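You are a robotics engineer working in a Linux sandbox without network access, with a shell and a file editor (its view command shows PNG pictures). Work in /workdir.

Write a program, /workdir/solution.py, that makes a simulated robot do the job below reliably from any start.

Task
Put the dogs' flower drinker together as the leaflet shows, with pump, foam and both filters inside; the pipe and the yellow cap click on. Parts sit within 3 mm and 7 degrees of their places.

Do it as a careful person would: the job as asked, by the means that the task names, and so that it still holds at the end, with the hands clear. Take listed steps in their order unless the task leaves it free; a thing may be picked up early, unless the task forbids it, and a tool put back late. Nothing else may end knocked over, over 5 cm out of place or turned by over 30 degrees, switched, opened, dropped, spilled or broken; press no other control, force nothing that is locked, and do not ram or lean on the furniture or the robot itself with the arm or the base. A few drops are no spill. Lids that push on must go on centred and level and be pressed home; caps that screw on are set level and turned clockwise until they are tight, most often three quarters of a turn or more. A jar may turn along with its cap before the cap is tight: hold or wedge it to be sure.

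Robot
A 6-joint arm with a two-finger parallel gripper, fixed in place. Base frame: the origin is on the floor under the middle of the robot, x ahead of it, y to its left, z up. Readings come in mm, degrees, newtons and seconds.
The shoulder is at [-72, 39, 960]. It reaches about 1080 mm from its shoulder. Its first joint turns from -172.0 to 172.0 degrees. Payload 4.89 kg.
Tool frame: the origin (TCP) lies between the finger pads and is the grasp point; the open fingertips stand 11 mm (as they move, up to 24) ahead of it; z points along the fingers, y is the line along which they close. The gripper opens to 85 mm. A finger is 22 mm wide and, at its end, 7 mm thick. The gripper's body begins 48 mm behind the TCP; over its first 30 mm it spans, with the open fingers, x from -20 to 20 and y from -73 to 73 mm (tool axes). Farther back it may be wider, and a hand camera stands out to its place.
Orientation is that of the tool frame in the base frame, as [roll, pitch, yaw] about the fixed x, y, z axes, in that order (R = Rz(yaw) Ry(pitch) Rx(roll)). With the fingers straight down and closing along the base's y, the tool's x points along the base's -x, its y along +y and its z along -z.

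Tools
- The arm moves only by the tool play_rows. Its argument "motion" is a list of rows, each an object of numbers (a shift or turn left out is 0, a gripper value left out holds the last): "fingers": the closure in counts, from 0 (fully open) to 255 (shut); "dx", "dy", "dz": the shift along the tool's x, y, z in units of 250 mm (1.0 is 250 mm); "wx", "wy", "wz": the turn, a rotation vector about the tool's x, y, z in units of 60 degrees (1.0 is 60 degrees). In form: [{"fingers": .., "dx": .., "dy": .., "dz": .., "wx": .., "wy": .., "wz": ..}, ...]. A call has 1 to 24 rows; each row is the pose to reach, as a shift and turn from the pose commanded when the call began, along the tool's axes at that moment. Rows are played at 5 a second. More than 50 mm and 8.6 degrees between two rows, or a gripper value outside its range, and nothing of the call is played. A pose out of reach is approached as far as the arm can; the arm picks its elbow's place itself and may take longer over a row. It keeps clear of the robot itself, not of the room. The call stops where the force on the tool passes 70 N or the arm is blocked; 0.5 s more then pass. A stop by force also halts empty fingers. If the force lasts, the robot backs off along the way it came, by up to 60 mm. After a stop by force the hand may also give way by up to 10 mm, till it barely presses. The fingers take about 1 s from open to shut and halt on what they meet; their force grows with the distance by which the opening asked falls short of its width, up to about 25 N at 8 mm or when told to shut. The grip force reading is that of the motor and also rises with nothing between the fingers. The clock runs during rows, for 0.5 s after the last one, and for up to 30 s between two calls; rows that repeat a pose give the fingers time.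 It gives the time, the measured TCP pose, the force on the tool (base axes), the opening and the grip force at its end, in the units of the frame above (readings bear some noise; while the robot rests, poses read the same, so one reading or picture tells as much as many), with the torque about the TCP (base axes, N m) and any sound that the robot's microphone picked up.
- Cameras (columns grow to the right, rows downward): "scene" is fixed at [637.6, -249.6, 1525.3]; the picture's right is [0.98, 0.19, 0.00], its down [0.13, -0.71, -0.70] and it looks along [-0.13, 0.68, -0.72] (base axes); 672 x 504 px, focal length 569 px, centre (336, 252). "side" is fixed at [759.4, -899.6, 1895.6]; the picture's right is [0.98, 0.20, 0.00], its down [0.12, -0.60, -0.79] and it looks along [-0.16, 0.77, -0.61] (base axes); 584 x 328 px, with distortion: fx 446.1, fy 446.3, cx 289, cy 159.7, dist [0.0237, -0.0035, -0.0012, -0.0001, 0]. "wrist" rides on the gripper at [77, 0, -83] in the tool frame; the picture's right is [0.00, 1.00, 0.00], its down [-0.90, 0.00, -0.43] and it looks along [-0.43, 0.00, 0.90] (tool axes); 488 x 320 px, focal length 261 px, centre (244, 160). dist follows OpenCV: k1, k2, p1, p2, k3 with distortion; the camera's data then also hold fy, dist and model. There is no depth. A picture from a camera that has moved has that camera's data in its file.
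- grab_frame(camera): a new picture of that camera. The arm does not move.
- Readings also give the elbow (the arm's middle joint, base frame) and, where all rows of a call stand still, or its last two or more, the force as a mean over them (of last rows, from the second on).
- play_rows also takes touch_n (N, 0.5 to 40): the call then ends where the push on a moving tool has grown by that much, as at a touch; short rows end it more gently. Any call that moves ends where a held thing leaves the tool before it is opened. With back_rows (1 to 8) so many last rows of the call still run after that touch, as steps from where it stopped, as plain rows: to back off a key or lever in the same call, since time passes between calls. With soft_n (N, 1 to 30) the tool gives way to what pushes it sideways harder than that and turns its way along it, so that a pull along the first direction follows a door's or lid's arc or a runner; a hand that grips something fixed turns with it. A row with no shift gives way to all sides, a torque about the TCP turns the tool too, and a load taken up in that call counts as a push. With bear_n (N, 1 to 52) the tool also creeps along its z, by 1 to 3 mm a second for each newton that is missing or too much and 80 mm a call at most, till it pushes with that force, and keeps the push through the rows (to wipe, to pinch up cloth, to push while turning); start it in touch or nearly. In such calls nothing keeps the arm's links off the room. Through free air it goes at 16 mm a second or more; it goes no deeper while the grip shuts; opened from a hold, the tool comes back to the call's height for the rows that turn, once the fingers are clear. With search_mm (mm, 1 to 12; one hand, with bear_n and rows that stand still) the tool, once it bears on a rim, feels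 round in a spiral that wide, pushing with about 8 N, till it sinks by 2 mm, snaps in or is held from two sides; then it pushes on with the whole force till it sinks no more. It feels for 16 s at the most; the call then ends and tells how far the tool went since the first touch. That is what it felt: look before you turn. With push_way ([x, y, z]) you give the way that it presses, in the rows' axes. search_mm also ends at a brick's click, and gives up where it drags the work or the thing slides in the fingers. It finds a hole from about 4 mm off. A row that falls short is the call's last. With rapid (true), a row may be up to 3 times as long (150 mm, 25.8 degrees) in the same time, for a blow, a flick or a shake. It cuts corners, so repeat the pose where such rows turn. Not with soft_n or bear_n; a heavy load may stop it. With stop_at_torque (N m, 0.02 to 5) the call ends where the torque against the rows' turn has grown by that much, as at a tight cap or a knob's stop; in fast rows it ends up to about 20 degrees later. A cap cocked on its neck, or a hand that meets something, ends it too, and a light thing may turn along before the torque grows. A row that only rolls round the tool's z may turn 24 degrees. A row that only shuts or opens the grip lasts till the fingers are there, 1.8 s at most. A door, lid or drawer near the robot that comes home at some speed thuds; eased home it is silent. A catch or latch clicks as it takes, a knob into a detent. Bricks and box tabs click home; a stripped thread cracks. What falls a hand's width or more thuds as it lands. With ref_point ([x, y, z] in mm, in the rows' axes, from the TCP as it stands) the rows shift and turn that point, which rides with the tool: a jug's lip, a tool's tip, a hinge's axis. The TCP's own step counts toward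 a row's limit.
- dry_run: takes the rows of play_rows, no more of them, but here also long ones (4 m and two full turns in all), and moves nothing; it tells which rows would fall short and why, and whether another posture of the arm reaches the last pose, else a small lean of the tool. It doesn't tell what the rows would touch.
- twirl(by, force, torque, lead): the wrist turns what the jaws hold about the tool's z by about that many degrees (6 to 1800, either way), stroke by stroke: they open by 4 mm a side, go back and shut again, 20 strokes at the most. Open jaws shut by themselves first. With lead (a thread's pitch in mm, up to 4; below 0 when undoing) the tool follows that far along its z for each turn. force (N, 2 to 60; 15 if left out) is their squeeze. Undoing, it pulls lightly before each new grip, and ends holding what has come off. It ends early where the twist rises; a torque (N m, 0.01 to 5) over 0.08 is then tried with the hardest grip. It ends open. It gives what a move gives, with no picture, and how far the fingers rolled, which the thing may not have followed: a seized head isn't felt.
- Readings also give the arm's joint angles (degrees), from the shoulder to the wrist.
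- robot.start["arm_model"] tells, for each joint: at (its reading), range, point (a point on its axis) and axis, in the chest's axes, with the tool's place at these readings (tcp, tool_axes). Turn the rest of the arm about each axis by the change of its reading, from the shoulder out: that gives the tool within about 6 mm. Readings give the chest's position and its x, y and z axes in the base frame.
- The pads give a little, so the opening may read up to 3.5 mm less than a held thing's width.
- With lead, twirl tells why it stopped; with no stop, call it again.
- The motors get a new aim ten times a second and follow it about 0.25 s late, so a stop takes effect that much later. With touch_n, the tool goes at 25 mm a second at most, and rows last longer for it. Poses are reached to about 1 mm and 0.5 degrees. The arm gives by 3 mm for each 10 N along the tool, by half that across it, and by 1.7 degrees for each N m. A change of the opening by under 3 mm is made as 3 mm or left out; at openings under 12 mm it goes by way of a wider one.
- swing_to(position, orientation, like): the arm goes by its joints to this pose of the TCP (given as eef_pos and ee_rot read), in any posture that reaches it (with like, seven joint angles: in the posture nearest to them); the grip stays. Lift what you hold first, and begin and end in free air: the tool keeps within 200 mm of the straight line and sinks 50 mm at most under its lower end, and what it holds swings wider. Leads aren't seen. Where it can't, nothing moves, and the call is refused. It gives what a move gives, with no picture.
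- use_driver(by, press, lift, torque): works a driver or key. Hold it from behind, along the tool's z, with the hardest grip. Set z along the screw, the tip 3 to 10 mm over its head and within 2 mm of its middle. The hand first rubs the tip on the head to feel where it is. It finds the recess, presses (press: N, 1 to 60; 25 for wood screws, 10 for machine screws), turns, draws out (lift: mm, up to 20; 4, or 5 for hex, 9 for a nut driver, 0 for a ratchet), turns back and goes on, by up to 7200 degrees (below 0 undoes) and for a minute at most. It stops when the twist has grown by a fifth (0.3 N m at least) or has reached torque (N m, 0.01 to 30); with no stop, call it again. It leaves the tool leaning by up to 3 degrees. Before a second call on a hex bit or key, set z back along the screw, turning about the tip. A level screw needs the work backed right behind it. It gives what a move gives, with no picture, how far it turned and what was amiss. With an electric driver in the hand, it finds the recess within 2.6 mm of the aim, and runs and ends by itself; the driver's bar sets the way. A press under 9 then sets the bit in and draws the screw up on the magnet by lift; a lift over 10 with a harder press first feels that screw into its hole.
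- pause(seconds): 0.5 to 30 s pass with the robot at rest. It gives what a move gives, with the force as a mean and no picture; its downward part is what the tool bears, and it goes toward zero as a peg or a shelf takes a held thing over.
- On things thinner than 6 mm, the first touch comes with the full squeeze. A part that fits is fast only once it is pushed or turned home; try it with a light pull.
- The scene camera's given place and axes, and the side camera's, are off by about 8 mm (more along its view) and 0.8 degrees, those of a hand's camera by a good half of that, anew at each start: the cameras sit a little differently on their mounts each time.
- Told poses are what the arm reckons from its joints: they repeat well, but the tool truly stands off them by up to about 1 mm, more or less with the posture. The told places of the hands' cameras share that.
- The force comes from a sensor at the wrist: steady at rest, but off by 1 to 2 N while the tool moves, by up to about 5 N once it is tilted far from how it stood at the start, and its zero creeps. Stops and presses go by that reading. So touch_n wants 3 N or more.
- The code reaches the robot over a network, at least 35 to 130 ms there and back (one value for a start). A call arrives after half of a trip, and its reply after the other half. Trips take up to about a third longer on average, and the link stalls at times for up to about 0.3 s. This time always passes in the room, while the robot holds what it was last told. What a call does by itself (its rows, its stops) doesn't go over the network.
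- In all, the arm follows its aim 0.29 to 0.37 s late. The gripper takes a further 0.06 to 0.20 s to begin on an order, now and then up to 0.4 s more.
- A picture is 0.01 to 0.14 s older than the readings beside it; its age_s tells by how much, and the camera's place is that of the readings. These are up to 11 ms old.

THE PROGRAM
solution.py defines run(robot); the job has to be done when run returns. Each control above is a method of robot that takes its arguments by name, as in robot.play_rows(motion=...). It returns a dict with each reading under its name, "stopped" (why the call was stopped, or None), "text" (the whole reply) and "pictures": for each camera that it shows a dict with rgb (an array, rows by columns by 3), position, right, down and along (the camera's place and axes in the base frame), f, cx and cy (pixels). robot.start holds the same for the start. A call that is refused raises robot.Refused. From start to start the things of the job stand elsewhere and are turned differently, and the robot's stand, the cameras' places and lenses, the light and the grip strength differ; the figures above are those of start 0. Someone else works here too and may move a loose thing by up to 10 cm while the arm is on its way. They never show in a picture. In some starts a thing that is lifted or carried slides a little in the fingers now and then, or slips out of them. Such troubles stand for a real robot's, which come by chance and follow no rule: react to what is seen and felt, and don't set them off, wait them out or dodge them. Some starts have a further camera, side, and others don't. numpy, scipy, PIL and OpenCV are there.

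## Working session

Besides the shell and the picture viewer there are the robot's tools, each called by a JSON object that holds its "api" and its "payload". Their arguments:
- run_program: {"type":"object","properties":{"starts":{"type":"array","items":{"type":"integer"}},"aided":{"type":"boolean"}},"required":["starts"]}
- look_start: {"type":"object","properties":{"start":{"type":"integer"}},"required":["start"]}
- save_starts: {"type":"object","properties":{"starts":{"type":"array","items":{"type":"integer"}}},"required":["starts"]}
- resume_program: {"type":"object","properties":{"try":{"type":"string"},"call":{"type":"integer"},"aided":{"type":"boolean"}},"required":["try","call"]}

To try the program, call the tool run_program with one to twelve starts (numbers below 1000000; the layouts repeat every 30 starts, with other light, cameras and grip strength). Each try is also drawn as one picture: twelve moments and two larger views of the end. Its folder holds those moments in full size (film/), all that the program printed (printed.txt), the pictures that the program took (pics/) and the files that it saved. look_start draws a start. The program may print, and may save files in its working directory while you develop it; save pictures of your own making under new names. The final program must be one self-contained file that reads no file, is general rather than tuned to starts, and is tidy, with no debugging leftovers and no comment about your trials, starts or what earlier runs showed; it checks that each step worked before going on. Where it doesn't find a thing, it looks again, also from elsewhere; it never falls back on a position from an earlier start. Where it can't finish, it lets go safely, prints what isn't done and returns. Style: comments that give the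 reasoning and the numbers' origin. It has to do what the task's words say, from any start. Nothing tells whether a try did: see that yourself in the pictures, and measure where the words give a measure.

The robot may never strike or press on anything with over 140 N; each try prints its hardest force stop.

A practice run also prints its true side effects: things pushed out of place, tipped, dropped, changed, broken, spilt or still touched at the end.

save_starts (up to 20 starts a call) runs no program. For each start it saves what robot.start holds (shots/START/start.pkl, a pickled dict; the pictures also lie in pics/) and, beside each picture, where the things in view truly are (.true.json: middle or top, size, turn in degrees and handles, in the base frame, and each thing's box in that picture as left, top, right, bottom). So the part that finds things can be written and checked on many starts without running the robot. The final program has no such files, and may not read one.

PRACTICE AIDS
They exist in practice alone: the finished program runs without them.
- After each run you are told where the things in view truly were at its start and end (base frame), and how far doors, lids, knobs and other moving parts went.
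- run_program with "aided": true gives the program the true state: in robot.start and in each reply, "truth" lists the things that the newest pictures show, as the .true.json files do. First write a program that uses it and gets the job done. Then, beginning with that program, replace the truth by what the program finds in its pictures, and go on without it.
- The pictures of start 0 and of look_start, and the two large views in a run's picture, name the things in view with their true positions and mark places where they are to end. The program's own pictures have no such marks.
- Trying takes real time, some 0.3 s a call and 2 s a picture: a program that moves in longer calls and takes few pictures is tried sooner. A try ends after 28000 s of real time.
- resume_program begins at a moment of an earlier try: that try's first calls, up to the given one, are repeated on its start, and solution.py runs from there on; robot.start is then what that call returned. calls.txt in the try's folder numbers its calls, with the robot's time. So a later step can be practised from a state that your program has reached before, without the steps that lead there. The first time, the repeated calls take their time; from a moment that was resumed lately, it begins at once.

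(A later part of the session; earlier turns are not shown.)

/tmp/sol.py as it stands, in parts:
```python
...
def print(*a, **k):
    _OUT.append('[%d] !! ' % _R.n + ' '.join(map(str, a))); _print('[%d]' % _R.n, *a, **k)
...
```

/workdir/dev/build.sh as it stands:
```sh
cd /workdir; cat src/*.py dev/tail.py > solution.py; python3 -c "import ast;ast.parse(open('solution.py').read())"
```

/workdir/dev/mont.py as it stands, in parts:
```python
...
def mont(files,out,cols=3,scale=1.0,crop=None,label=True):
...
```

```bash
cd /workdir && cat src/50_arm.py; sed -n 95,256p src/20_shapes.py
```

```text
# ------------------------------------------------------------------------------------------------
# The arm
# ------------------------------------------------------------------------------------------------

class Failed(Exception):
    """A step did not work out; the text says why."""


class Missing(Failed):
    """A thing was not found, however it was looked for."""


class Kinematics:
    """The arm as robot.start describes it, to tell beforehand which poses it reaches."""

    def __init__(self, start):
        model = start["arm_model"]
        self.used = [i for i, axis in enumerate(model["axis"]) if np.any(axis)]
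        chest = pose(start["chest position"])
        chest[:3, :3] = np.transpose(start["chest axes"])
        self.home = np.array(model["at"])[self.used]
        self.limits = np.array(model["range"])[self.used]
        self.points = apply(chest, np.array(model["point"])[self.used])
        self.axes = np.array(model["axis"])[self.used] @ chest[:3, :3].T
        tool = pose(model["tcp"])
        tool[:3, :3] = np.transpose(model["tool_axes"])
        self.tool = chest @ tool
        # The model is good to 6 mm, and near the stretched elbow that is worth many degrees.
        self.margin = np.array([3, 3, 18, 3, 3, 4])

    def azimuth(self, point):
        return bearing(point - self.points[0])

    def outward(self, point, radius):
        """How far a point lies outside a circle round the first joint, as a vector."""
        return (np.linalg.norm((point - self.points[0])[:2]) - radius) * towards(self.azimuth(point))

    def forward(self, q):
        """The tool's pose, and each joint's point and axis."""
        turns = Rotation.from_rotvec(self.axes * (q - self.home)[:, None], degrees=True).as_matrix()
        R, t, points, axes = np.eye(3), np.zeros(3), [], []
        for turn, point, axis in zip(turns, self.points, self.axes):
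            points.append(R @ point + t)
            axes.append(R @ axis)
            R, t = R @ turn, t + R @ (point - turn @ point)
        T = np.eye(4)
        T[:3, :3], T[:3, 3] = R @ self.tool[:3, :3], apply(self.tool, (0, 0, 0)) @ R.T + t
        return T, np.array(points), np.array(axes)

    def solve(self, T):
        """The joint angles for a tool pose in the posture that the arm began in, or None."""
        q = self.home.copy()
        q[0] += wrap(self.azimuth(T[:3, 3]) - self.azimuth(self.tool[:3, 3]))
        q[5] += q[0] - self.home[0] - hand_angles(T)[0] + hand_angles(self.tool)[0]
        for _ in range(30):
            now, points, axes = self.forward(q)
            turn = Rotation.from_matrix(T[:3, :3] @ now[:3, :3].T).as_rotvec()
            error = np.r_[(T[:3, 3] - now[:3, 3]) / 300, turn]
            if np.abs(error).max() < 1e-3:
                q[5] = wrap(q[5])
                inside = (q > self.limits[:, 0] + self.margin) & (q < self.limits[:, 1] - self.margin)
                return q if inside.all() else None
            J = np.c_[np.cross(axes, now[:3, 3] - points) / 300, axes].T
            step = np.degrees(np.linalg.solve(J.T @ J + 1e-3 * np.eye(6), J.T @ error))
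            q += step / max(1, np.abs(step).max() / 25)
        return None


OPEN = 85.0
LENS = np.array([77.0, 0.0, -83.0])         # the hand camera's place in the tool frame
SIGHT = np.array([-0.43, 0.0, 0.903])       # and the way it looks


def counts(opening):
    """The finger order for an opening, from the openings read at these orders."""
    return float(np.interp(opening, (0, 1.5, 18.0, 35.3, 52.4, 68.5, 85.2), (255, 247, 200, 150, 100, 50, 0)))


class Arm:
    def __init__(self, robot):
        self.robot, self.kinematics = robot, Kinematics(robot.start)
        self.heard = ""
        self.note(robot.start)

    def note(self, reply, expected=None):
        roll, pitch, yaw = reply["ee_rot"]
        self.T = self.aim = pose(reply["eef_pos"], yaw, pitch, roll)
        self.joints = np.array(reply["joint angles"])[self.kinematics.used]
        self.opening, self.lift = reply["gripper_width"], reply["contact_force"][2]
        self.holds = reply["grasp_force"] > 3       # empty fingers read 0, the soft foam 8 N, hard things 30 N
        self.heard += str(reply.get("heard", ""))
        if expected is not None and not reply["stopped"]:
            # Rows count from the commanded pose, of which the arm leaves up to a quarter degree undone.
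            turn = to_twist(inverse(self.T) @ expected)[3:]
            self.aim = self.T @ from_twist(np.r_[0, 0, 0, turn * min(1, 0.27 / (np.linalg.norm(turn) + 1e-9))])
        return reply.get("stopped")

    def reaches(self, T, solids):
        """Whether the arm gets there, with the housings of its wrist joints (radius 60 mm) free."""
        q = self.kinematics.solve(T)
        if q is None:
            return False
        housings = np.vstack([self.kinematics.forward(q)[1][3:5], apply(T, (0, 0, -242))])
        return clearance(housings, solids, 80) >= 80

    def play(self, poses, opening=None, **options):
        """Goes through the poses; returns why it was stopped, or None."""
        for first in range(0, len(poses), 24):
            batch = poses[first:first + 24]
            rows = [dict(zip(("dx", "dy", "dz", "wx", "wy", "wz"),
                             (to_twist(inverse(self.aim) @ T) / (250, 250, 250, 60, 60, 60)).tolist()))
                    for T in batch]
            if opening is not None:
                rows[0]["fingers"] = counts(opening)
            try:
                stopped = self.note(self.robot.play_rows(motion=rows, **options), batch[-1])
            except self.robot.Refused as refusal:
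                raise Failed(f"the arm refused a move ({refusal})") from refusal
            if stopped:
                return stopped
        return None

    def line(self, A, B, step=40.0):
        """Poses from A to B. The hand turns the way that keeps the last joint within its range."""
        ends = []
        for T in (A, B):
            angles, q = hand_angles(T), self.kinematics.solve(T)
            q = self.joints if q is None else q
            angles[0] += 360 * round((q[0] - q[5] - angles[0]) / 360)
            ends.append(np.r_[T[:3, 3], angles])
        change = ends[1] - ends[0]
        count = int(max(np.linalg.norm(change[:3]) / step, np.abs(change[3:]).sum() / 7.5)) + 1
        return [hand(v[:3], *v[3:]) for v in ends[0] + np.arange(1, count + 1)[:, None] / count * change]

    def move(self, poses, opening=None, **options):
        """A move that is meant to meet nothing."""
        stopped = self.play(poses, opening, **options)
        if stopped:
            raise Failed(f"a move was {stopped}")

    def rise(self, height):
        self.move(self.line(self.aim, raised(self.aim, height), 12))

    def lower(self, goal, force, step=5.0):
        """Goes toward a pose until the tool meets something with that force."""
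        return self.play(self.line(self.aim, goal, step), touch_n=force)

    def press(self, force, seconds, **options):
        """Pushes straight down, then eases off again: the arm yields half a millimetre for each newton."""
        idle, down = self.lift, self.T[:3, :3].T @ (0, 0, -1)
        self.play([self.aim] * round(5 * seconds), bear_n=force, push_way=down.tolist(), **options)
        for _ in range(3):
            if self.lift > idle + 3:
                self.play([raised(self.aim, 0.35 * (self.lift - idle))] * 2)

    def grip(self, opening):
        self.play([self.aim] * 2, opening)

    def steady(self):
        """Whether the fingers are at rest. At rest their opening reads the same within half a millimetre."""
        openings = [self.opening]
        for _ in range(2):
            self.play([self.aim])
            openings.append(self.opening)
        return np.ptp(openings) < 0.8

    def travel(self, goal, solids, load=np.empty((0, 3)), opening=None):
        """Goes to a pose just high enough to clear everything, so that a load that slips falls only a little."""
        points = np.vstack([finger_points(round(self.opening))[::7], finger_points(opening or 0)[::7], BODY, load])
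        start, step = self.aim, 22 if len(load) else 32
        low = min(start[2, 3], goal[2, 3])
        # The second route leads by half the arm's reach, where it can turn the hand any way.
        inward = [shifted(T, -self.kinematics.outward(T[:3, 3], 600)) for T in (start, goal)]
        for corners in ([start, goal], [start, *inward, goal]):
            way = [start] + [T for A, B in itertools.pairwise(corners) for T in self.line(A, B, step)]
            # A move that ends downward ends true sideways.
            least = [start[2, 3]] + [low] * (len(way) - 2) + [goal[2, 3] + 6]
            heights = np.array([self.headroom(T, z, points, solids) for T, z in zip(way, least)])
            apart = abs(np.subtract.outer(range(len(way)), range(len(way))))
            heights = (heights - step * (apart - 1).clip(0)).max(1)     # ramps instead of steps
            way = [raised(T, z - T[2, 3]) for T, z in zip(way, heights)]
            if all(self.reaches(T, solids) for T in way[1:]):
                if heights[0] > start[2, 3] + 1:
                    self.move(self.line(start, way[0], step / 2))
                return self.move(way[1:] + self.line(way[-1], goal, 22), opening)
        raise Failed("there is no free way")

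    def headroom(self, T, least, points, solids):
        """The lowest height at which the hand may pass a place; the arm cuts corners by up to 15 mm."""
        passes = [raised(T, z - T[2, 3]) for z in least + np.arange(0, 400, 8)]
        free = list(itertools.dropwhile(lambda T: clearance(apply(T, points), solids) < 18, passes)) or passes[-1:]
        return next((T for T in free[::3] if self.reaches(T, solids)), free[0])[2, 3]
def clearance(points, solids, enough=30.0):
    """The least distance of the points from the solids, at least, and up to `enough`; below 0 inside one."""
    return min(((s[:, :3] @ points.T - s[:, 3:]).max(0).min() for s in within(points, solids, enough)), default=enough)


class Shape:
    def __init__(self, name, colour, size, core, symmetry, edges, solids, barrels=(), rests=(), flips=False, tint=0.7):
        self.name, self.colour, self.solids = name, colour, solids
        self.pure_colour = "pure black" if colour == "black" else colour    # away from its blurred edges
        self.size = np.array(size, float)
        self.middle = np.array([0, 0, size[2] / 2])
        self.reach = np.linalg.norm(self.size) / 2
        self.core = core            # a ring of this radius round the middle shows the thing's colour,
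        self.tint = tint            # at least over this share
        self.symmetry = symmetry    # it looks the same after this turn; 0 if it is round
        turns = [pose(yaw=yaw) for yaw in range(0, 360, symmetry or 1)]
        self.likes = np.array(turns + [turn @ pose((0, 0, size[2]), roll=180) for turn in turns if flips])
        self.edges = np.vstack(edges)
        self.barrels = barrels      # round walls (radius, z0, z1, x, trust), whose outline follows the eye
        self.points = np.vstack([self.edges[:, :3], self.edges[:, :3] * (1, 1, 0)])
        # The ways it can lie on a floor, each given by pitch and roll; the handiest comes first.
        self.rests = [self.grounded(pose(pitch=pitch, roll=roll)) for pitch, roll in rests or [(0, 0)]]

    def grounded(self, T):
        """Turned like T, with the middle over the origin and the lowest point at height 0."""
        T = shifted(T, -apply(T, self.middle))
        return raised(T, -apply(T, self.points)[:, 2].min())

    def outline(self, eye):
        """The edges that face an eye, given in the shape's own frame."""
        rows = [self.edges]
        for radius, z0, z1, x, trust in self.barrels:
            way = eye[:2] - (x, 0)
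            if np.linalg.norm(way) <= radius + 0.15 * abs(eye[2]):      # seen from its end, it shrinks to a speck
                continue
            half = np.degrees(np.arccos(radius / np.linalg.norm(way)))
            for angle in (bearing(way) + half, bearing(way) - half):
                foot = radius * towards(angle) + (x, 0, 0)
                rows.append(stroke(foot + (0, 0, z0), foot + (0, 0, z1), trust, spacing=2.0))
        rows = np.vstack(rows)
        rows = rows[~hidden(rows[:, :3], eye, self.solids)]
        if self.colour == "black":      # black on black hardly shows
            rows[hidden(rows[:, :3], 2 * rows[:, :3] - eye, self.solids), 6] = FAINT
        return rows


def petal_tips():
    tip = arc(7.25, 10.7, centre=(22.2, 0), span=(-80, 80), count=7)
    turns = [pose(yaw=45 * k) for k in range(8)]
    return [np.c_[apply(T, tip[:, :3]), apply(T, tip[:, 3:6]), tip[:, 6:]] for T in turns]


def deck_slots():
    """Both sides of each of the ten dark slots."""
    return [stroke((x - 19 * way, y - 0.9 * way, 4.4), (x + 19 * way, y - 0.9 * way, 4.4), CLEAR, -1, 9)
            for x in (-54, 54) for y in range(-20, 21, 10) for way in (1, -1)]


BOX_RESTS = [(0, 0), (90, 0), (0, 90)]


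def foam(width):
    """The foam narrows evenly in a grip."""
    return Shape("foam", "blue", (40, width, 30), 9, 180, box_edges(20, width / 2, 0, 30),
                 [block(-20, 20, -width / 2, width / 2, 0, 30)], rests=BOX_RESTS, flips=True)


FLOOR, FRAME_TOP, RIM = 8.0, 17.0, 62.0     # the basin's floor, the white frame on it, its rim
POCKET_FLOOR, DECK_TOP = 60.0, 78.0         # where the filters lie in the fitted pan; the fitted deck's top
PUMP_X, FOAM_X, FILTER_X = -8.0, -57.7, 50.2    # middles of the pockets
TRAY_FLOOR, TRAY_RIM = 4.0, 12.0

# The lamps glare on the basin's floor, so less of it looks teal.
BASIN = Shape("basin", "teal", (180, 130, 62), 50, 360,
              [oblong(90, 65, RIM, corner=16, spacing=7), oblong(82.4, 57.4, RIM, lighter=-1, spacing=7),
               oblong(82.4, 57.4, FLOOR, FAINT, spacing=14),
               oblong(51.5, 22.3, FRAME_TOP, lighter=1, x=-30.7, spacing=5),
               oblong(24.5, 18.5, FRAME_TOP, lighter=-1, x=PUMP_X, spacing=5),
               oblong(20.5, 18.5, FRAME_TOP, lighter=-1, x=FOAM_X, spacing=5)],
              walls(82.4, 57.4, 7.6, 0, RIM) + [block(-83, 83, -58, 58, 0, FLOOR)]
              + [block(-82, 20.8, y, y + 3.8, 0, FRAME_TOP) for y in (-22.3, 18.5)]
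              + [block(x, x + 4.3, -20, 20, 0, FRAME_TOP) for x in (-82.5, -37, 16.5)], tint=0.4)
PUMP = Shape("pump", "black", (48, 36, 30), 9, 360,
             box_edges(24, 18, 0, 30) + [arc(3.4, 40, centre=(8, 0), count=12)],
             [block(-24, 24, -18, 18, 0, 30), post(4.3, 29, 38, 8)], [(4.3, 30, 38, 8, CLEAR)],
             rests=BOX_RESTS + [(-90, 0), (0, -90), (196, 0)])
FOAM = foam(36)
PIPE = Shape("pipe", "green", (21, 21, 80), 2, 0,
             [arc(10.4, 0), arc(10.4, 12, FAINT), arc(7, 72, FAINT, count=16), arc(3, 80, count=8)],
             [post(10.4, 0, 12), post(7, 0, 72), post(4.5, 0, 77)],
             [(10.4, 0, 12, 0, CLEAR), (7, 12, 72, 0, CLEAR), (4.5, 72, 77, 0, CLEAR)],
             rests=[(93.2, 0), (0, 0)])     # it lies on its collar and its far end
PAN = Shape("pan", "white", (180, 130, 33), 25, 180,
            [oblong(90, 65, 20.2, corner=16, spacing=7), arc(16, 33.6, FAINT), arc(7.4, 33.6)]
            + [oblong(20.7, 25.7, 20.2, 0.5, x=x, spacing=5) for x in (-FILTER_X, FILTER_X)],
            [post(16, 19, 33.5), block(-29.5, 29.5, -65, 65, 8, 20), block(-78, 78, 25.7, 65, 8, 20),
             block(-78, 78, -65, -25.7, 8, 20), block(70.9, 90, -53, 53, 8, 20),
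             block(-90, -70.9, -53, 53, 8, 20), block(-82, 82, -57, 57, 0, 6)],
            [(16, 20, 33, 0, FAINT)])
FILTER = Shape("filter", "black", (40, 50, 14), 11, 180,
               box_edges(19.7, 24.7, 1.2, 13.3), [block(-19.7, 19.7, -24.7, 24.7, 1.2, 13.3)],
               rests=BOX_RESTS, flips=True)
# A filter in its pocket ends flush and is as dark as the gap round it: only the pocket's outline shows.
FLUSH_FILTER = Shape("filter", "black", FILTER.size, 11, 180, [oblong(20.7, 25.7, 14.2)], FILTER.solids)
DECK = Shape("deck", "steel", (180, 130, 22), 35, 180,
             [oblong(90, 64.9, 4, corner=16, spacing=7), arc(22, 22.4, FAINT), arc(7.4, 22.4)] + deck_slots(),
             [slab(90, 65, 0, 4, 16), post(22, 0, 22)], [(22, 4, 22, 0, FAINT)])
RING = Shape("daisy", "white", (58, 58, 14), 16, 45,
             [arc(12, 14, FAINT), arc(7.3, 14), arc(7.3, 0)] + petal_tips(), [post(12, 0, 14), post(29, 0, 10)],
             rests=[(0, 0), (-67.5, 90), (180, 0)])     # on edge, it stands on two petals
CAP = Shape("cap", "yellow", (23, 23, 17), 4, 0,
            [arc(11.6, 0.4, 0.5), arc(11.6, 10.4), arc(9.1, 15.5), arc(7.3, 0, 0.5)],
            [post(11.6, 0, 10.4), post(9.1, 0, 15.5)], [(11.6, 0, 10.4, 0, CLEAR)],
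            rests=[(0, 0), (90, 0), (180, 0)])
TRAY = Shape("tray", "brown", (280, 310, 12), 120, 180,
             [oblong(139, 153, TRAY_RIM, lighter=-1, corner=7, spacing=12)],
             walls(136, 151, 4, 0, TRAY_RIM) + [block(-138, 138, -153, 153, 0, TRAY_FLOOR)],
             tint=0.4)      # the parts cover much of it
PEG = post(4, 0, 16, 91, -90)       # stands in the tray that holds the pipe
# An A3 board that leans back by 27 degrees; the solid takes in its stand.
LEAFLET = Shape("leaflet", "white", (135, 420, 265), 40, 360,
                [stroke((-67, y, 0), (67, y, 265), spacing=12) for y in (-210, 210)]
                + [stroke((x, -210, z), (x, 210, z), spacing=12) for x, z in ((-67, 0), (67, 265))],
                [block(-67, 130, -210, 210, 0, 265, [(-0.892, 0, 0.451, 60)])])


def tip_ahead(opening):
    """How far the fingertips stand ahead of the TCP: they swing on 57 mm links, 11 to 24.5 mm."""
    return np.sqrt(57.15 ** 2 - (opening / 2 - 5) ** 2) - 32.5


def finger_solids(opening):
    """What hides things from the hand camera, in the tool frame: two fingers and their links."""
    tip, half = tip_ahead(opening), opening / 2
    return [block(-12.5, 12.5, half - 1, half + 10, tip - 40, tip + 1.5),
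            block(-12.5, 12.5, -half - 10, 1 - half, tip - 40, tip + 1.5),
            block(-9, 9, half, half + 20, tip - 40, tip - 8), block(-9, 9, -half - 20, -half, tip - 40, tip - 8),
            block(-21, 21, half, 80, -120, tip - 37), block(-21, 21, -80, -half, -120, tip - 37),
            block(-21, 21, -80, 80, -120, -46)]


def skin(x0, x1, y0, y1, z0, z1, spacing):
    """Points on the faces of a box."""
    axes = [np.linspace(a, b, int(np.ceil((b - a) / spacing)) + 1) for a, b in ((x0, x1), (y0, y1), (z0, z1))]
    points = np.stack(np.meshgrid(*axes), -1).reshape(-1, 3)
    return points[((points == (x0, y0, z0)) | (points == (x1, y1, z1))).any(1)]


@functools.cache
def finger_points(opening):
    """Both fingers, which thicken toward their links."""
    tip, half = tip_ahead(opening), opening / 2
    one = np.vstack([skin(-11, 11, half, half + 7.5, tip - 12, tip, 4),
                     skin(-11, 11, half, half + 14, tip - 28, tip - 18, 6),
                     skin(-14, 14, half, half + 24, tip - 42, tip - 35, 7),
                     skin(-18, 18, half, half + 31, -48, max(-47, tip - 50), 8)])
    return np.vstack([one, one * (1, -1, 1)])


# The gripper's body, the wrist behind it and the camera.
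BODY = np.vstack([skin(-20, 20, -73, 73, -78, -48, 13), skin(-54, 54, -54, 54, -200, -88, 19),
                  skin(50, 105, -35, 35, -110, -65, 18)])
```

```bash
cd /workdir && cp solution.py dev/solution_046.py && ls runs/046_start4044/pics | tail -44 | grep png | tr '\n' ' '; cat dev/mont.py; for s in 044_start4026 044_start4029 045_start4036 045_start4038 046_start4041 046_start4047; do echo $s; python3 - <<EOF
L=[l.split() for l in open('runs/$s/calls.txt')]
t=[float(l[1]) for l in L]
print([(int(L[i][0]),round(t[i]-t[i-1])) for i in range(1,len(L)) if t[i]-t[i-1]>8.5 and L[i][3]=='play_rows' and L[i-1][3]=='play_rows'], len(L))
EOF
done
```

```text
193_wrist.png 195_wrist.png 197_wrist.png 205_wrist.png 214_wrist.png 216_wrist.png 218_wrist.png 220_wrist.png 228_wrist.png 249_wrist.png 251_wrist.png 253_wrist.png 255_wrist.png 262_wrist.png 264_wrist.png 267_wrist.png 269_wrist.png 276_wrist.png 282_wrist.png 286_wrist.png 287_wrist.png 289_wrist.png import sys,cv2,numpy as np
def mont(files,out,cols=3,scale=1.0,crop=None,label=True):
    ims=[]
    for f in files:
        im=cv2.imread(f) if isinstance(f,str) else f
        if crop: im=im[crop[1]:crop[3],crop[0]:crop[2]]
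        im=cv2.resize(im,None,fx=scale,fy=scale,interpolation=cv2.INTER_CUBIC)
        if label and isinstance(f,str): cv2.putText(im,f.split('/')[-1][:-4],(4,16),0,.5,(0,255,255),1)
        ims.append(im)
    H=max(i.shape[0] for i in ims); W=max(i.shape[1] for i in ims)
    ims=[cv2.copyMakeBorder(i,0,H-i.shape[0],0,W-i.shape[1],0) for i in ims]
    while len(ims)%cols: ims.append(np.zeros_like(ims[0]))
    cv2.imwrite(out,np.vstack([np.hstack(ims[i:i+cols]) for i in range(0,len(ims),cols)]))
044_start4026
[(151, 13), (171, 17)] 218
044_start4029
[(162, 17), (165, 10), (187, 17), (190, 18)] 235
045_start4036
[(180, 17), (183, 10), (185, 18)] 231
045_start4038
[(129, 21)] 239
046_start4041
[(192, 17), (195, 10)] 239
046_start4047
[(183, 18)] 228
```

```bash
cd /workdir && python3 - <<'EOF'
import sys; sys.path.insert(0,'dev')
from mont import mont
d='runs/046_start4044/pics/'
mont([d+'%d_wrist.png'%n for n in (218,220,228,249,251,253,255,262,264)],'/tmp/m.png',3,0.9)
EOF
sh dev/build.sh; wc -l solution.py
```

```text
1878 solution.py
```

View /tmp/m.png

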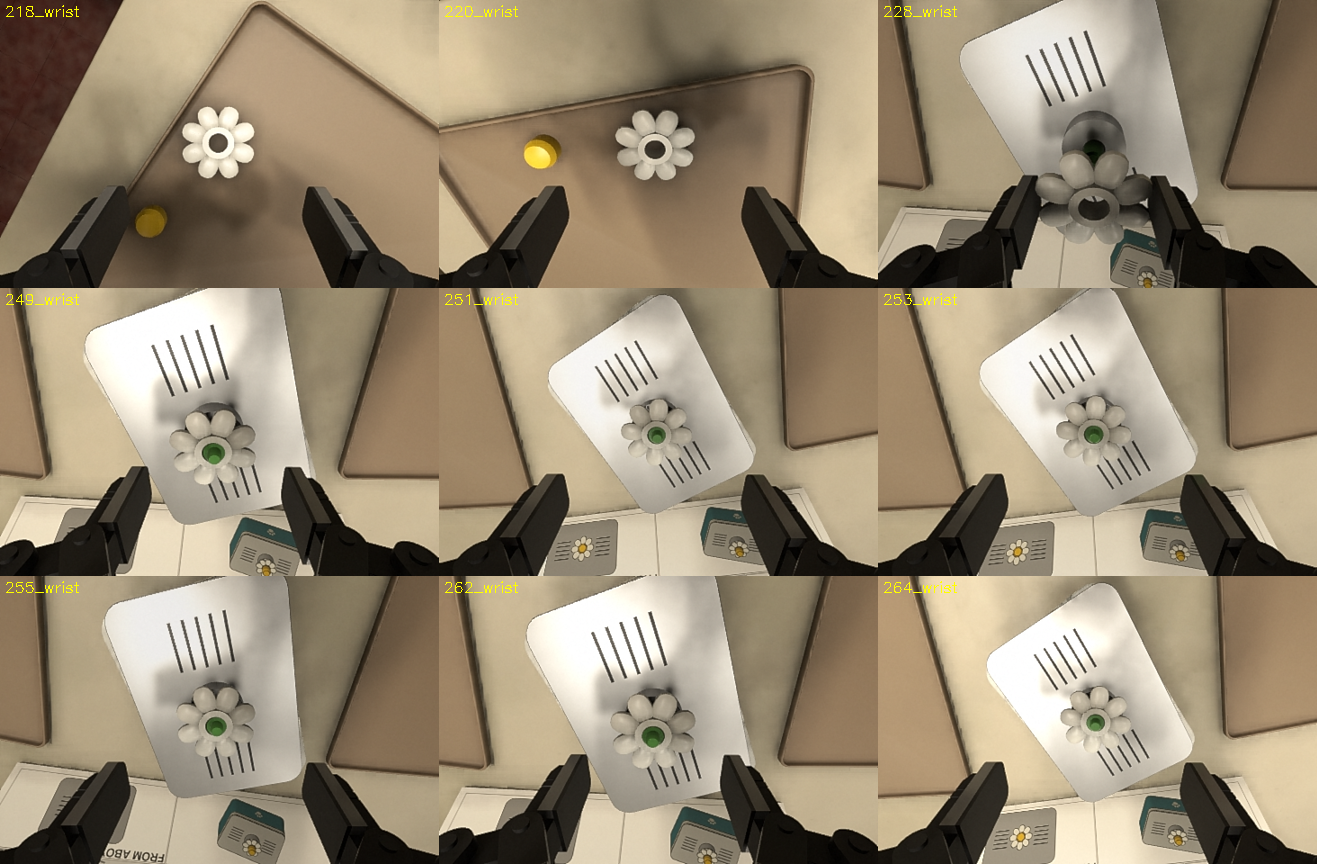

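{"api": "run_program", "payload": {"starts": [4044,4036,4041,4047,4026,4029,4038,4042], "aided": true}}

```text
start 4044: the program ran to its end; ended at 480 s after 243 calls; force stops 0; side effects: none; picture: runs/047_start4044/film.png
truly, at the start (base frame, mm): drinker basin middle [734.0, 502.0, 771.0], turned -108.0 degrees; drinker pump middle [345.0, 625.0, 764.0], turned 13.0 degrees; filter foam middle [460.0, 562.0, 759.0], turned -43.0 degrees; filter pan middle [515.0, 693.0, 760.0], turned -41.0 degrees; charcoal filter middle [777.0, 261.0, 751.0], turned 37.0 degrees; charcoal filter middle [878.0, 253.0, 751.0], turned 40.0 degrees; drinking deck middle [982.0, 291.0, 755.0], turned -50.0 degrees; daisy ring middle [816.0, 191.0, 751.0], turned -173.0 degrees; riser pipe middle [504.0, 493.0, 753.0], turned -121.0 degrees; spout cap middle [863.0, 122.0, 752.0], turned 64.0 degrees
truly, at the end (base frame, mm): drinker basin middle [734.0, 502.0, 771.0], turned -108.0 degrees; drinker pump middle [736.0, 510.0, 768.0], turned -107.0 degrees; filter foam middle [751.0, 556.0, 763.0], turned -108.0 degrees; filter pan middle [734.0, 502.0, 810.0], turned -108.0 degrees; charcoal filter middle [718.0, 454.0, 806.0], turned 72.0 degrees; charcoal filter middle [750.0, 550.0, 806.0], turned 72.0 degrees; drinking deck middle [735.0, 502.0, 825.0], turned -108.0 degrees; daisy ring middle [734.0, 502.0, 843.0], turned -151.0 degrees; riser pipe middle [734.0, 502.0, 818.0], turned -114.0 degrees; spout cap middle [734.0, 502.0, 859.0], turned 93.0 degrees; drinker leaflet middle [924.0, 657.0, 873.0], turned -45.0 degrees; drinker parts tray middle [476.0, 648.0, 748.0], turned -41.0 degrees; drinker parts tray middle [925.0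, 243.0, 746.0], turned -50.0 degrees
[150] Trying again: a move was stopped in row 9: the held thing left the tool; the commanded pose is now the measured one.
[243] The drinker is put together.
[243] cpu 62 calls 243

start 4036: the program ran to its end; ended at 405 s after 213 calls; force stops 0; side effects: none; picture: runs/047_start4036/film.png
truly, at the start (base frame, mm): drinker basin middle [605.0, 431.0, 771.0], turned 18.0 degrees; drinker pump middle [279.0, 603.0, 764.0], turned 2.0 degrees; filter foam middle [376.0, 587.0, 759.0], turned 79.0 degrees; filter pan middle [420.0, 722.0, 760.0], turned -32.0 degrees; charcoal filter middle [716.0, 294.0, 751.0], turned -55.0 degrees; charcoal filter middle [730.0, 215.0, 751.0], turned -54.0 degrees; drinking deck middle [885.0, 299.0, 755.0], turned -54.0 degrees; daisy ring middle [832.0, 168.0, 751.0], turned -54.0 degrees; riser pipe middle [430.0, 516.0, 753.0], turned 49.0 degrees; spout cap middle [809.0, 249.0, 752.0], turned 31.0 degrees; drinker parts tray middle [825.0, 255.0, 746.0], turned -54.0 degrees
truly, at the end (base frame, mm): drinker basin middle [605.0, 431.0, 771.0], turned 18.0 degrees; drinker pump middle [597.0, 428.0, 768.0], turned 18.0 degrees; filter foam middle [549.0, 413.0, 763.0], turned 18.0 degrees; filter pan middle [604.0, 431.0, 810.0], turned 18.0 degrees; charcoal filter middle [557.0, 416.0, 806.0], turned 17.0 degrees; charcoal filter middle [652.0, 446.0, 806.0], turned 17.0 degrees; drinking deck middle [604.0, 431.0, 825.0], turned 17.0 degrees; daisy ring middle [604.0, 431.0, 843.0], turned -29.0 degrees; riser pipe middle [604.0, 430.0, 818.0], turned -125.0 degrees; spout cap middle [604.0, 430.0, 859.0], turned 43.0 degrees; drinker leaflet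 middle [859.0, 641.0, 873.0], turned -45.0 degrees; drinker parts tray middle [825.0, 255.0, 746.0], turned -54.0 degrees; drinker parts tray middle [388.0, 671.0, 748.0], turned -32.0 degrees
[213] The drinker is put together.
[213] cpu 43 calls 213

start 4041: the program ran to its end; ended at 450 s after 224 calls; force stops 0; side effects: none; picture: runs/047_start4041/film.png
truly, at the start (base frame, mm): drinker basin middle [694.0, 401.0, 771.0], turned 71.0 degrees; drinker pump middle [361.0, 447.0, 764.0], turned -135.0 degrees; filter foam middle [314.0, 525.0, 759.0], turned -76.0 degrees; filter pan middle [443.0, 624.0, 760.0], turned -48.0 degrees; charcoal filter middle [829.0, 144.0, 751.0], turned -141.0 degrees; charcoal filter middle [755.0, 124.0, 751.0], turned 3.0 degrees; drinking deck middle [946.0, 144.0, 755.0], turned -63.0 degrees; daisy ring middle [791.0, 18.0, 751.0], turned 33.0 degrees; riser pipe middle [437.0, 476.0, 753.0], turned -171.0 degrees; spout cap middle [858.0, 84.0, 752.0], turned 27.0 degrees
truly, at the end (base frame, mm): drinker basin middle [694.0, 401.0, 771.0], turned 71.0 degrees; drinker pump middle [691.0, 394.0, 768.0], turned 71.0 degrees; filter foam middle [676.0, 347.0, 763.0], turned -109.0 degrees; filter pan middle [694.0, 402.0, 810.0], turned -109.0 degrees; charcoal filter middle [711.0, 449.0, 806.0], turned -109.0 degrees; charcoal filter middle [677.0, 355.0, 806.0], turned 71.0 degrees; drinking deck middle [694.0, 403.0, 825.0], turned -109.0 degrees; daisy ring middle [694.0, 402.0, 843.0], turned 27.0 degrees; riser pipe middle [694.0, 402.0, 818.0], turned -166.0 degrees; spout cap middle [694.0, 402.0, 859.0], turned 47.0 degrees; drinker leaflet middle [854.0, 582.0, 873.0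], turned -48.0 degrees; drinker parts tray middle [879.0, 110.0, 746.0], turned -63.0 degrees; drinker parts tray middle [399.0, 584.0, 748.0], turned -48.0 degrees
[5] Looking again: the basin is not where it was.
[177] Trying again: the daisy does not lie in the fingers as it should.
[224] The drinker is put together.
[224] cpu 55 calls 224

start 4047: the program ran to its end; ended at 414 s after 213 calls; force stops 0; side effects: none; picture: runs/047_start4047/film.png
truly, at the start (base frame, mm): drinker basin middle [559.0, 257.0, 771.0], turned -115.0 degrees; drinker pump middle [265.0, 470.0, 764.0], turned 54.0 degrees; filter foam middle [338.0, 429.0, 759.0], turned -129.0 degrees; filter pan middle [387.0, 539.0, 760.0], turned -40.0 degrees; charcoal filter middle [683.0, 129.0, 751.0], turned 19.0 degrees; charcoal filter middle [687.0, 41.0, 751.0], turned -49.0 degrees; drinking deck middle [833.0, 140.0, 755.0], turned -49.0 degrees; daisy ring middle [793.0, 4.0, 751.0], turned -49.0 degrees; riser pipe middle [388.0, 374.0, 753.0], turned 51.0 degrees; spout cap middle [748.0, 73.0, 752.0], turned 126.0 degrees; drinker parts tray middle [777.0, 90.0, 746.0], turned -49.0 degrees
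truly, at the end (base frame, mm): drinker basin middle [559.0, 257.0, 771.0], turned -115.0 degrees; drinker pump middle [562.0, 264.0, 768.0], turned -115.0 degrees; filter foam middle [583.0, 310.0, 763.0], turned -115.0 degrees; filter pan middle [558.0, 258.0, 810.0], turned -115.0 degrees; charcoal filter middle [538.0, 212.0, 806.0], turned 66.0 degrees; charcoal filter middle [579.0, 303.0, 806.0], turned 65.0 degrees; drinking deck middle [558.0, 258.0, 825.0], turned -116.0 degrees; daisy ring middle [559.0, 258.0, 843.0], turned -26.0 degrees; riser pipe middle [559.0, 257.0, 818.0], turned 180.0 degrees; spout cap middle [559.0, 257.0, 859.0], turned 145.0 degrees; drinker parts tray middle [777.0, 90.0, 746.0], turned -49.0 degrees; drinker leaflet middle [798.0, 504.0, 873.0], turned -54.0 degrees; drinker parts tray middle [349.0, 493.0, 748.0], turned -40.0 degrees
[213] The drinker is put together.
[213] cpu 52 calls 213

start 4026: the program ran to its end; ended at 404 s after 215 calls; force stops 0; side effects: none; picture: runs/047_start4026/film.png
truly, at the start (base frame, mm): drinker basin middle [613.0, 483.0, 771.0], turned -37.0 degrees; drinker pump middle [285.0, 622.0, 764.0], turned 67.0 degrees; filter foam middle [358.0, 540.0, 759.0], turned 50.0 degrees; filter pan middle [457.0, 680.0, 760.0], turned 122.0 degrees; charcoal filter middle [641.0, 270.0, 751.0], turned -80.0 degrees; charcoal filter middle [705.0, 219.0, 751.0], turned -53.0 degrees; drinking deck middle [858.0, 307.0, 755.0], turned -53.0 degrees; daisy ring middle [744.0, 143.0, 751.0], turned -115.0 degrees; riser pipe middle [416.0, 569.0, 753.0], turned 126.0 degrees; spout cap middle [743.0, 304.0, 752.0], turned -123.0 degrees; drinker parts tray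 middle [414.0, 654.0, 748.0], turned -45.0 degrees; teal t-shirt middle [203.0, 905.0, 786.0], its own corners (two of the hem, then the upper outer ends) [[243.0, 805.0, 742.0], [233.0, 841.0, 741.0], [300.0, 865.0, 770.0], [289.0, 855.0, 744.0]], the middle of its top edge [177.0, 962.0, 819.0], 13% lying open
truly, at the end (base frame, mm): drinker basin middle [613.0, 483.0, 771.0], turned -37.0 degrees; drinker pump middle [606.0, 488.0, 768.0], turned -37.0 degrees; filter foam middle [566.0, 517.0, 763.0], turned -37.0 degrees; filter pan middle [612.0, 482.0, 810.0], turned 143.0 degrees; charcoal filter middle [652.0, 453.0, 806.0], turned -37.0 degrees; charcoal filter middle [572.0, 512.0, 806.0], turned -36.0 degrees; drinking deck middle [612.0, 482.0, 825.0], turned -37.0 degrees; daisy ring middle [613.0, 483.0, 843.0], turned -82.0 degrees; riser pipe middle [612.0, 483.0, 818.0], turned -158.0 degrees; spout cap middle [612.0, 483.0, 859.0], turned -107.0 degrees; drinker leaflet middle [847.0, 648.0, 873.0], turned -43.0 degrees; drinker parts tray middle [414.0, 654.0, 748.0], turned -45.0 degrees; drinker parts tray middle [799.0, 261.0, 746.0], turned -53.0 degrees
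[126] Trying again: the fingers got no good hold of the filter.
[215] The drinker is put together.
[215] cpu 60 calls 215

start 4029: the program ran to its end; ended at 471 s after 221 calls; force stops 0; side effects: none; picture: runs/047_start4029/film.png
truly, at the start (base frame, mm): drinker basin middle [567.0, 423.0, 771.0], turned -171.0 degrees; drinker pump middle [259.0, 584.0, 764.0], turned -25.0 degrees; filter foam middle [330.0, 494.0, 759.0], turned 137.0 degrees; filter pan middle [368.0, 629.0, 760.0], turned -39.0 degrees; charcoal filter middle [618.0, 193.0, 751.0], turned -50.0 degrees; charcoal filter middle [711.0, 189.0, 751.0], turned -158.0 degrees; drinking deck middle [813.0, 232.0, 755.0], turned -50.0 degrees; daisy ring middle [652.0, 128.0, 751.0], turned 142.0 degrees; riser pipe middle [371.0, 441.0, 753.0], turned 54.0 degrees; spout cap middle [747.0, 86.0, 752.0], turned -66.0 degrees; drinker parts tray middle [330.0, 582.0, 748.0], turned -39.0 degrees; teal t-shirt middle [132.0, 835.0, 786.0], its own corners (two of the hem, then the upper outer ends) [[172.0, 734.0, 742.0], [162.0, 770.0, 741.0], [229.0, 794.0, 770.0], [219.0, 784.0, 744.0]], the middle of its top edge [106.0, 891.0, 819.0], 13% lying open
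truly, at the end (base frame, mm): drinker basin middle [567.0, 423.0, 771.0], turned -171.0 degrees; drinker pump middle [575.0, 424.0, 768.0], turned -171.0 degrees; filter foam middle [624.0, 432.0, 763.0], turned 9.0 degrees; filter pan middle [567.0, 422.0, 810.0], turned 9.0 degrees; charcoal filter middle [517.0, 414.0, 806.0], turned 9.0 degrees; charcoal filter middle [617.0, 430.0, 806.0], turned -171.0 degrees; drinking deck middle [567.0, 422.0, 825.0], turned 8.0 degrees; daisy ring middle [567.0, 422.0, 843.0], turned 145.0 degrees; riser pipe middle [567.0, 423.0, 818.0], turned 169.0 degrees; spout cap middle [567.0, 422.0, 859.0], turned -36.0 degrees; drinker leaflet middle [736.0, 600.0, 873.0], turned -45.0 degrees; drinker parts tray middle [330.0, 582.0, 748.0], turned -39.0 degrees; drinker parts tray middle [755.0, 184.0, 746.0], turned -50.0 degrees
[221] The drinker is put together.
[221] cpu 48 calls 221

start 4038: the program ran to its end; ended at 459 s after 218 calls; force stops 0; side effects: none; picture: runs/047_start4038/film.png
truly, at the start (base frame, mm): drinker basin middle [729.0, 406.0, 771.0], turned 65.0 degrees; drinker pump middle [328.0, 550.0, 764.0], turned 129.0 degrees; filter foam middle [426.0, 506.0, 759.0], turned -41.0 degrees; filter pan middle [512.0, 629.0, 760.0], turned -41.0 degrees; charcoal filter middle [758.0, 182.0, 751.0], turned -43.0 degrees; charcoal filter middle [840.0, 190.0, 751.0], turned 40.0 degrees; drinking deck middle [947.0, 245.0, 755.0], turned -43.0 degrees; daisy ring middle [920.0, 106.0, 751.0], turned -43.0 degrees; riser pipe middle [421.0, 586.0, 753.0], turned -31.0 degrees; spout cap middle [778.0, 242.0, 752.0], turned -65.0 degrees; drinker parts tray middle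 [473.0, 584.0, 748.0], turned -41.0 degrees
truly, at the end (base frame, mm): drinker basin middle [729.0, 406.0, 771.0], turned 65.0 degrees; drinker pump middle [726.0, 399.0, 768.0], turned 66.0 degrees; filter foam middle [705.0, 354.0, 763.0], turned -114.0 degrees; filter pan middle [729.0, 407.0, 810.0], turned -115.0 degrees; charcoal filter middle [707.0, 361.0, 806.0], turned 65.0 degrees; charcoal filter middle [750.0, 452.0, 806.0], turned 64.0 degrees; drinking deck middle [729.0, 406.0, 825.0], turned -115.0 degrees; daisy ring middle [729.0, 406.0, 843.0], turned -25.0 degrees; riser pipe middle [729.0, 407.0, 818.0], turned -161.0 degrees; spout cap middle [729.0, 407.0, 859.0], turned 12.0 degrees; drinker leaflet middle [832.0, 655.0, 873.0], turned -46.0 degrees; drinker parts tray middle [896.0, 190.0, 746.0], turned -43.0 degrees; drinker parts tray middle [473.0, 584.0, 748.0], turned -41.0 degrees
[218] The drinker is put together.
[218] cpu 50 calls 218

start 4042: the program ran to its end; ended at 405 s after 223 calls; force stops 0; side effects: none; picture: runs/047_start4042/film.png
truly, at the start (base frame, mm): drinker basin middle [710.0, 500.0, 771.0], turned 140.0 degrees; drinker pump middle [356.0, 642.0, 764.0], turned 165.0 degrees; filter foam middle [429.0, 551.0, 759.0], turned -166.0 degrees; filter pan middle [527.0, 697.0, 760.0], turned -45.0 degrees; charcoal filter middle [786.0, 256.0, 751.0], turned -58.0 degrees; charcoal filter middle [845.0, 290.0, 751.0], turned 56.0 degrees; drinking deck middle [985.0, 267.0, 755.0], turned -58.0 degrees; daisy ring middle [866.0, 211.0, 751.0], turned 34.0 degrees; riser pipe middle [645.0, 636.0, 753.0], turned 40.0 degrees; spout cap middle [867.0, 139.0, 752.0],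 turned 4.0 degrees
truly, at the end (base frame, mm): drinker basin middle [710.0, 500.0, 771.0], turned 140.0 degrees; drinker pump middle [716.0, 495.0, 768.0], turned 140.0 degrees; filter foam middle [754.0, 463.0, 763.0], turned 140.0 degrees; filter pan middle [710.0, 500.0, 810.0], turned -40.0 degrees; charcoal filter middle [672.0, 532.0, 806.0], turned -40.0 degrees; charcoal filter middle [749.0, 468.0, 806.0], turned -40.0 degrees; drinking deck middle [711.0, 500.0, 825.0], turned -40.0 degrees; daisy ring middle [710.0, 500.0, 843.0], turned 50.0 degrees; riser pipe middle [710.0, 500.0, 818.0], turned 114.0 degrees; spout cap middle [710.0, 500.0, 859.0], turned 29.0 degrees; drinker leaflet middle [828.0, 725.0, 873.0], turned -48.0 degrees; drinker parts tray middle [484.0, 654.0, 748.0], turned -45.0 degrees; drinker parts tray middle [921.0, 228.0, 746.0], turned -58.0 degrees
[223] The drinker is put together.
[223] cpu 53 calls 223
```

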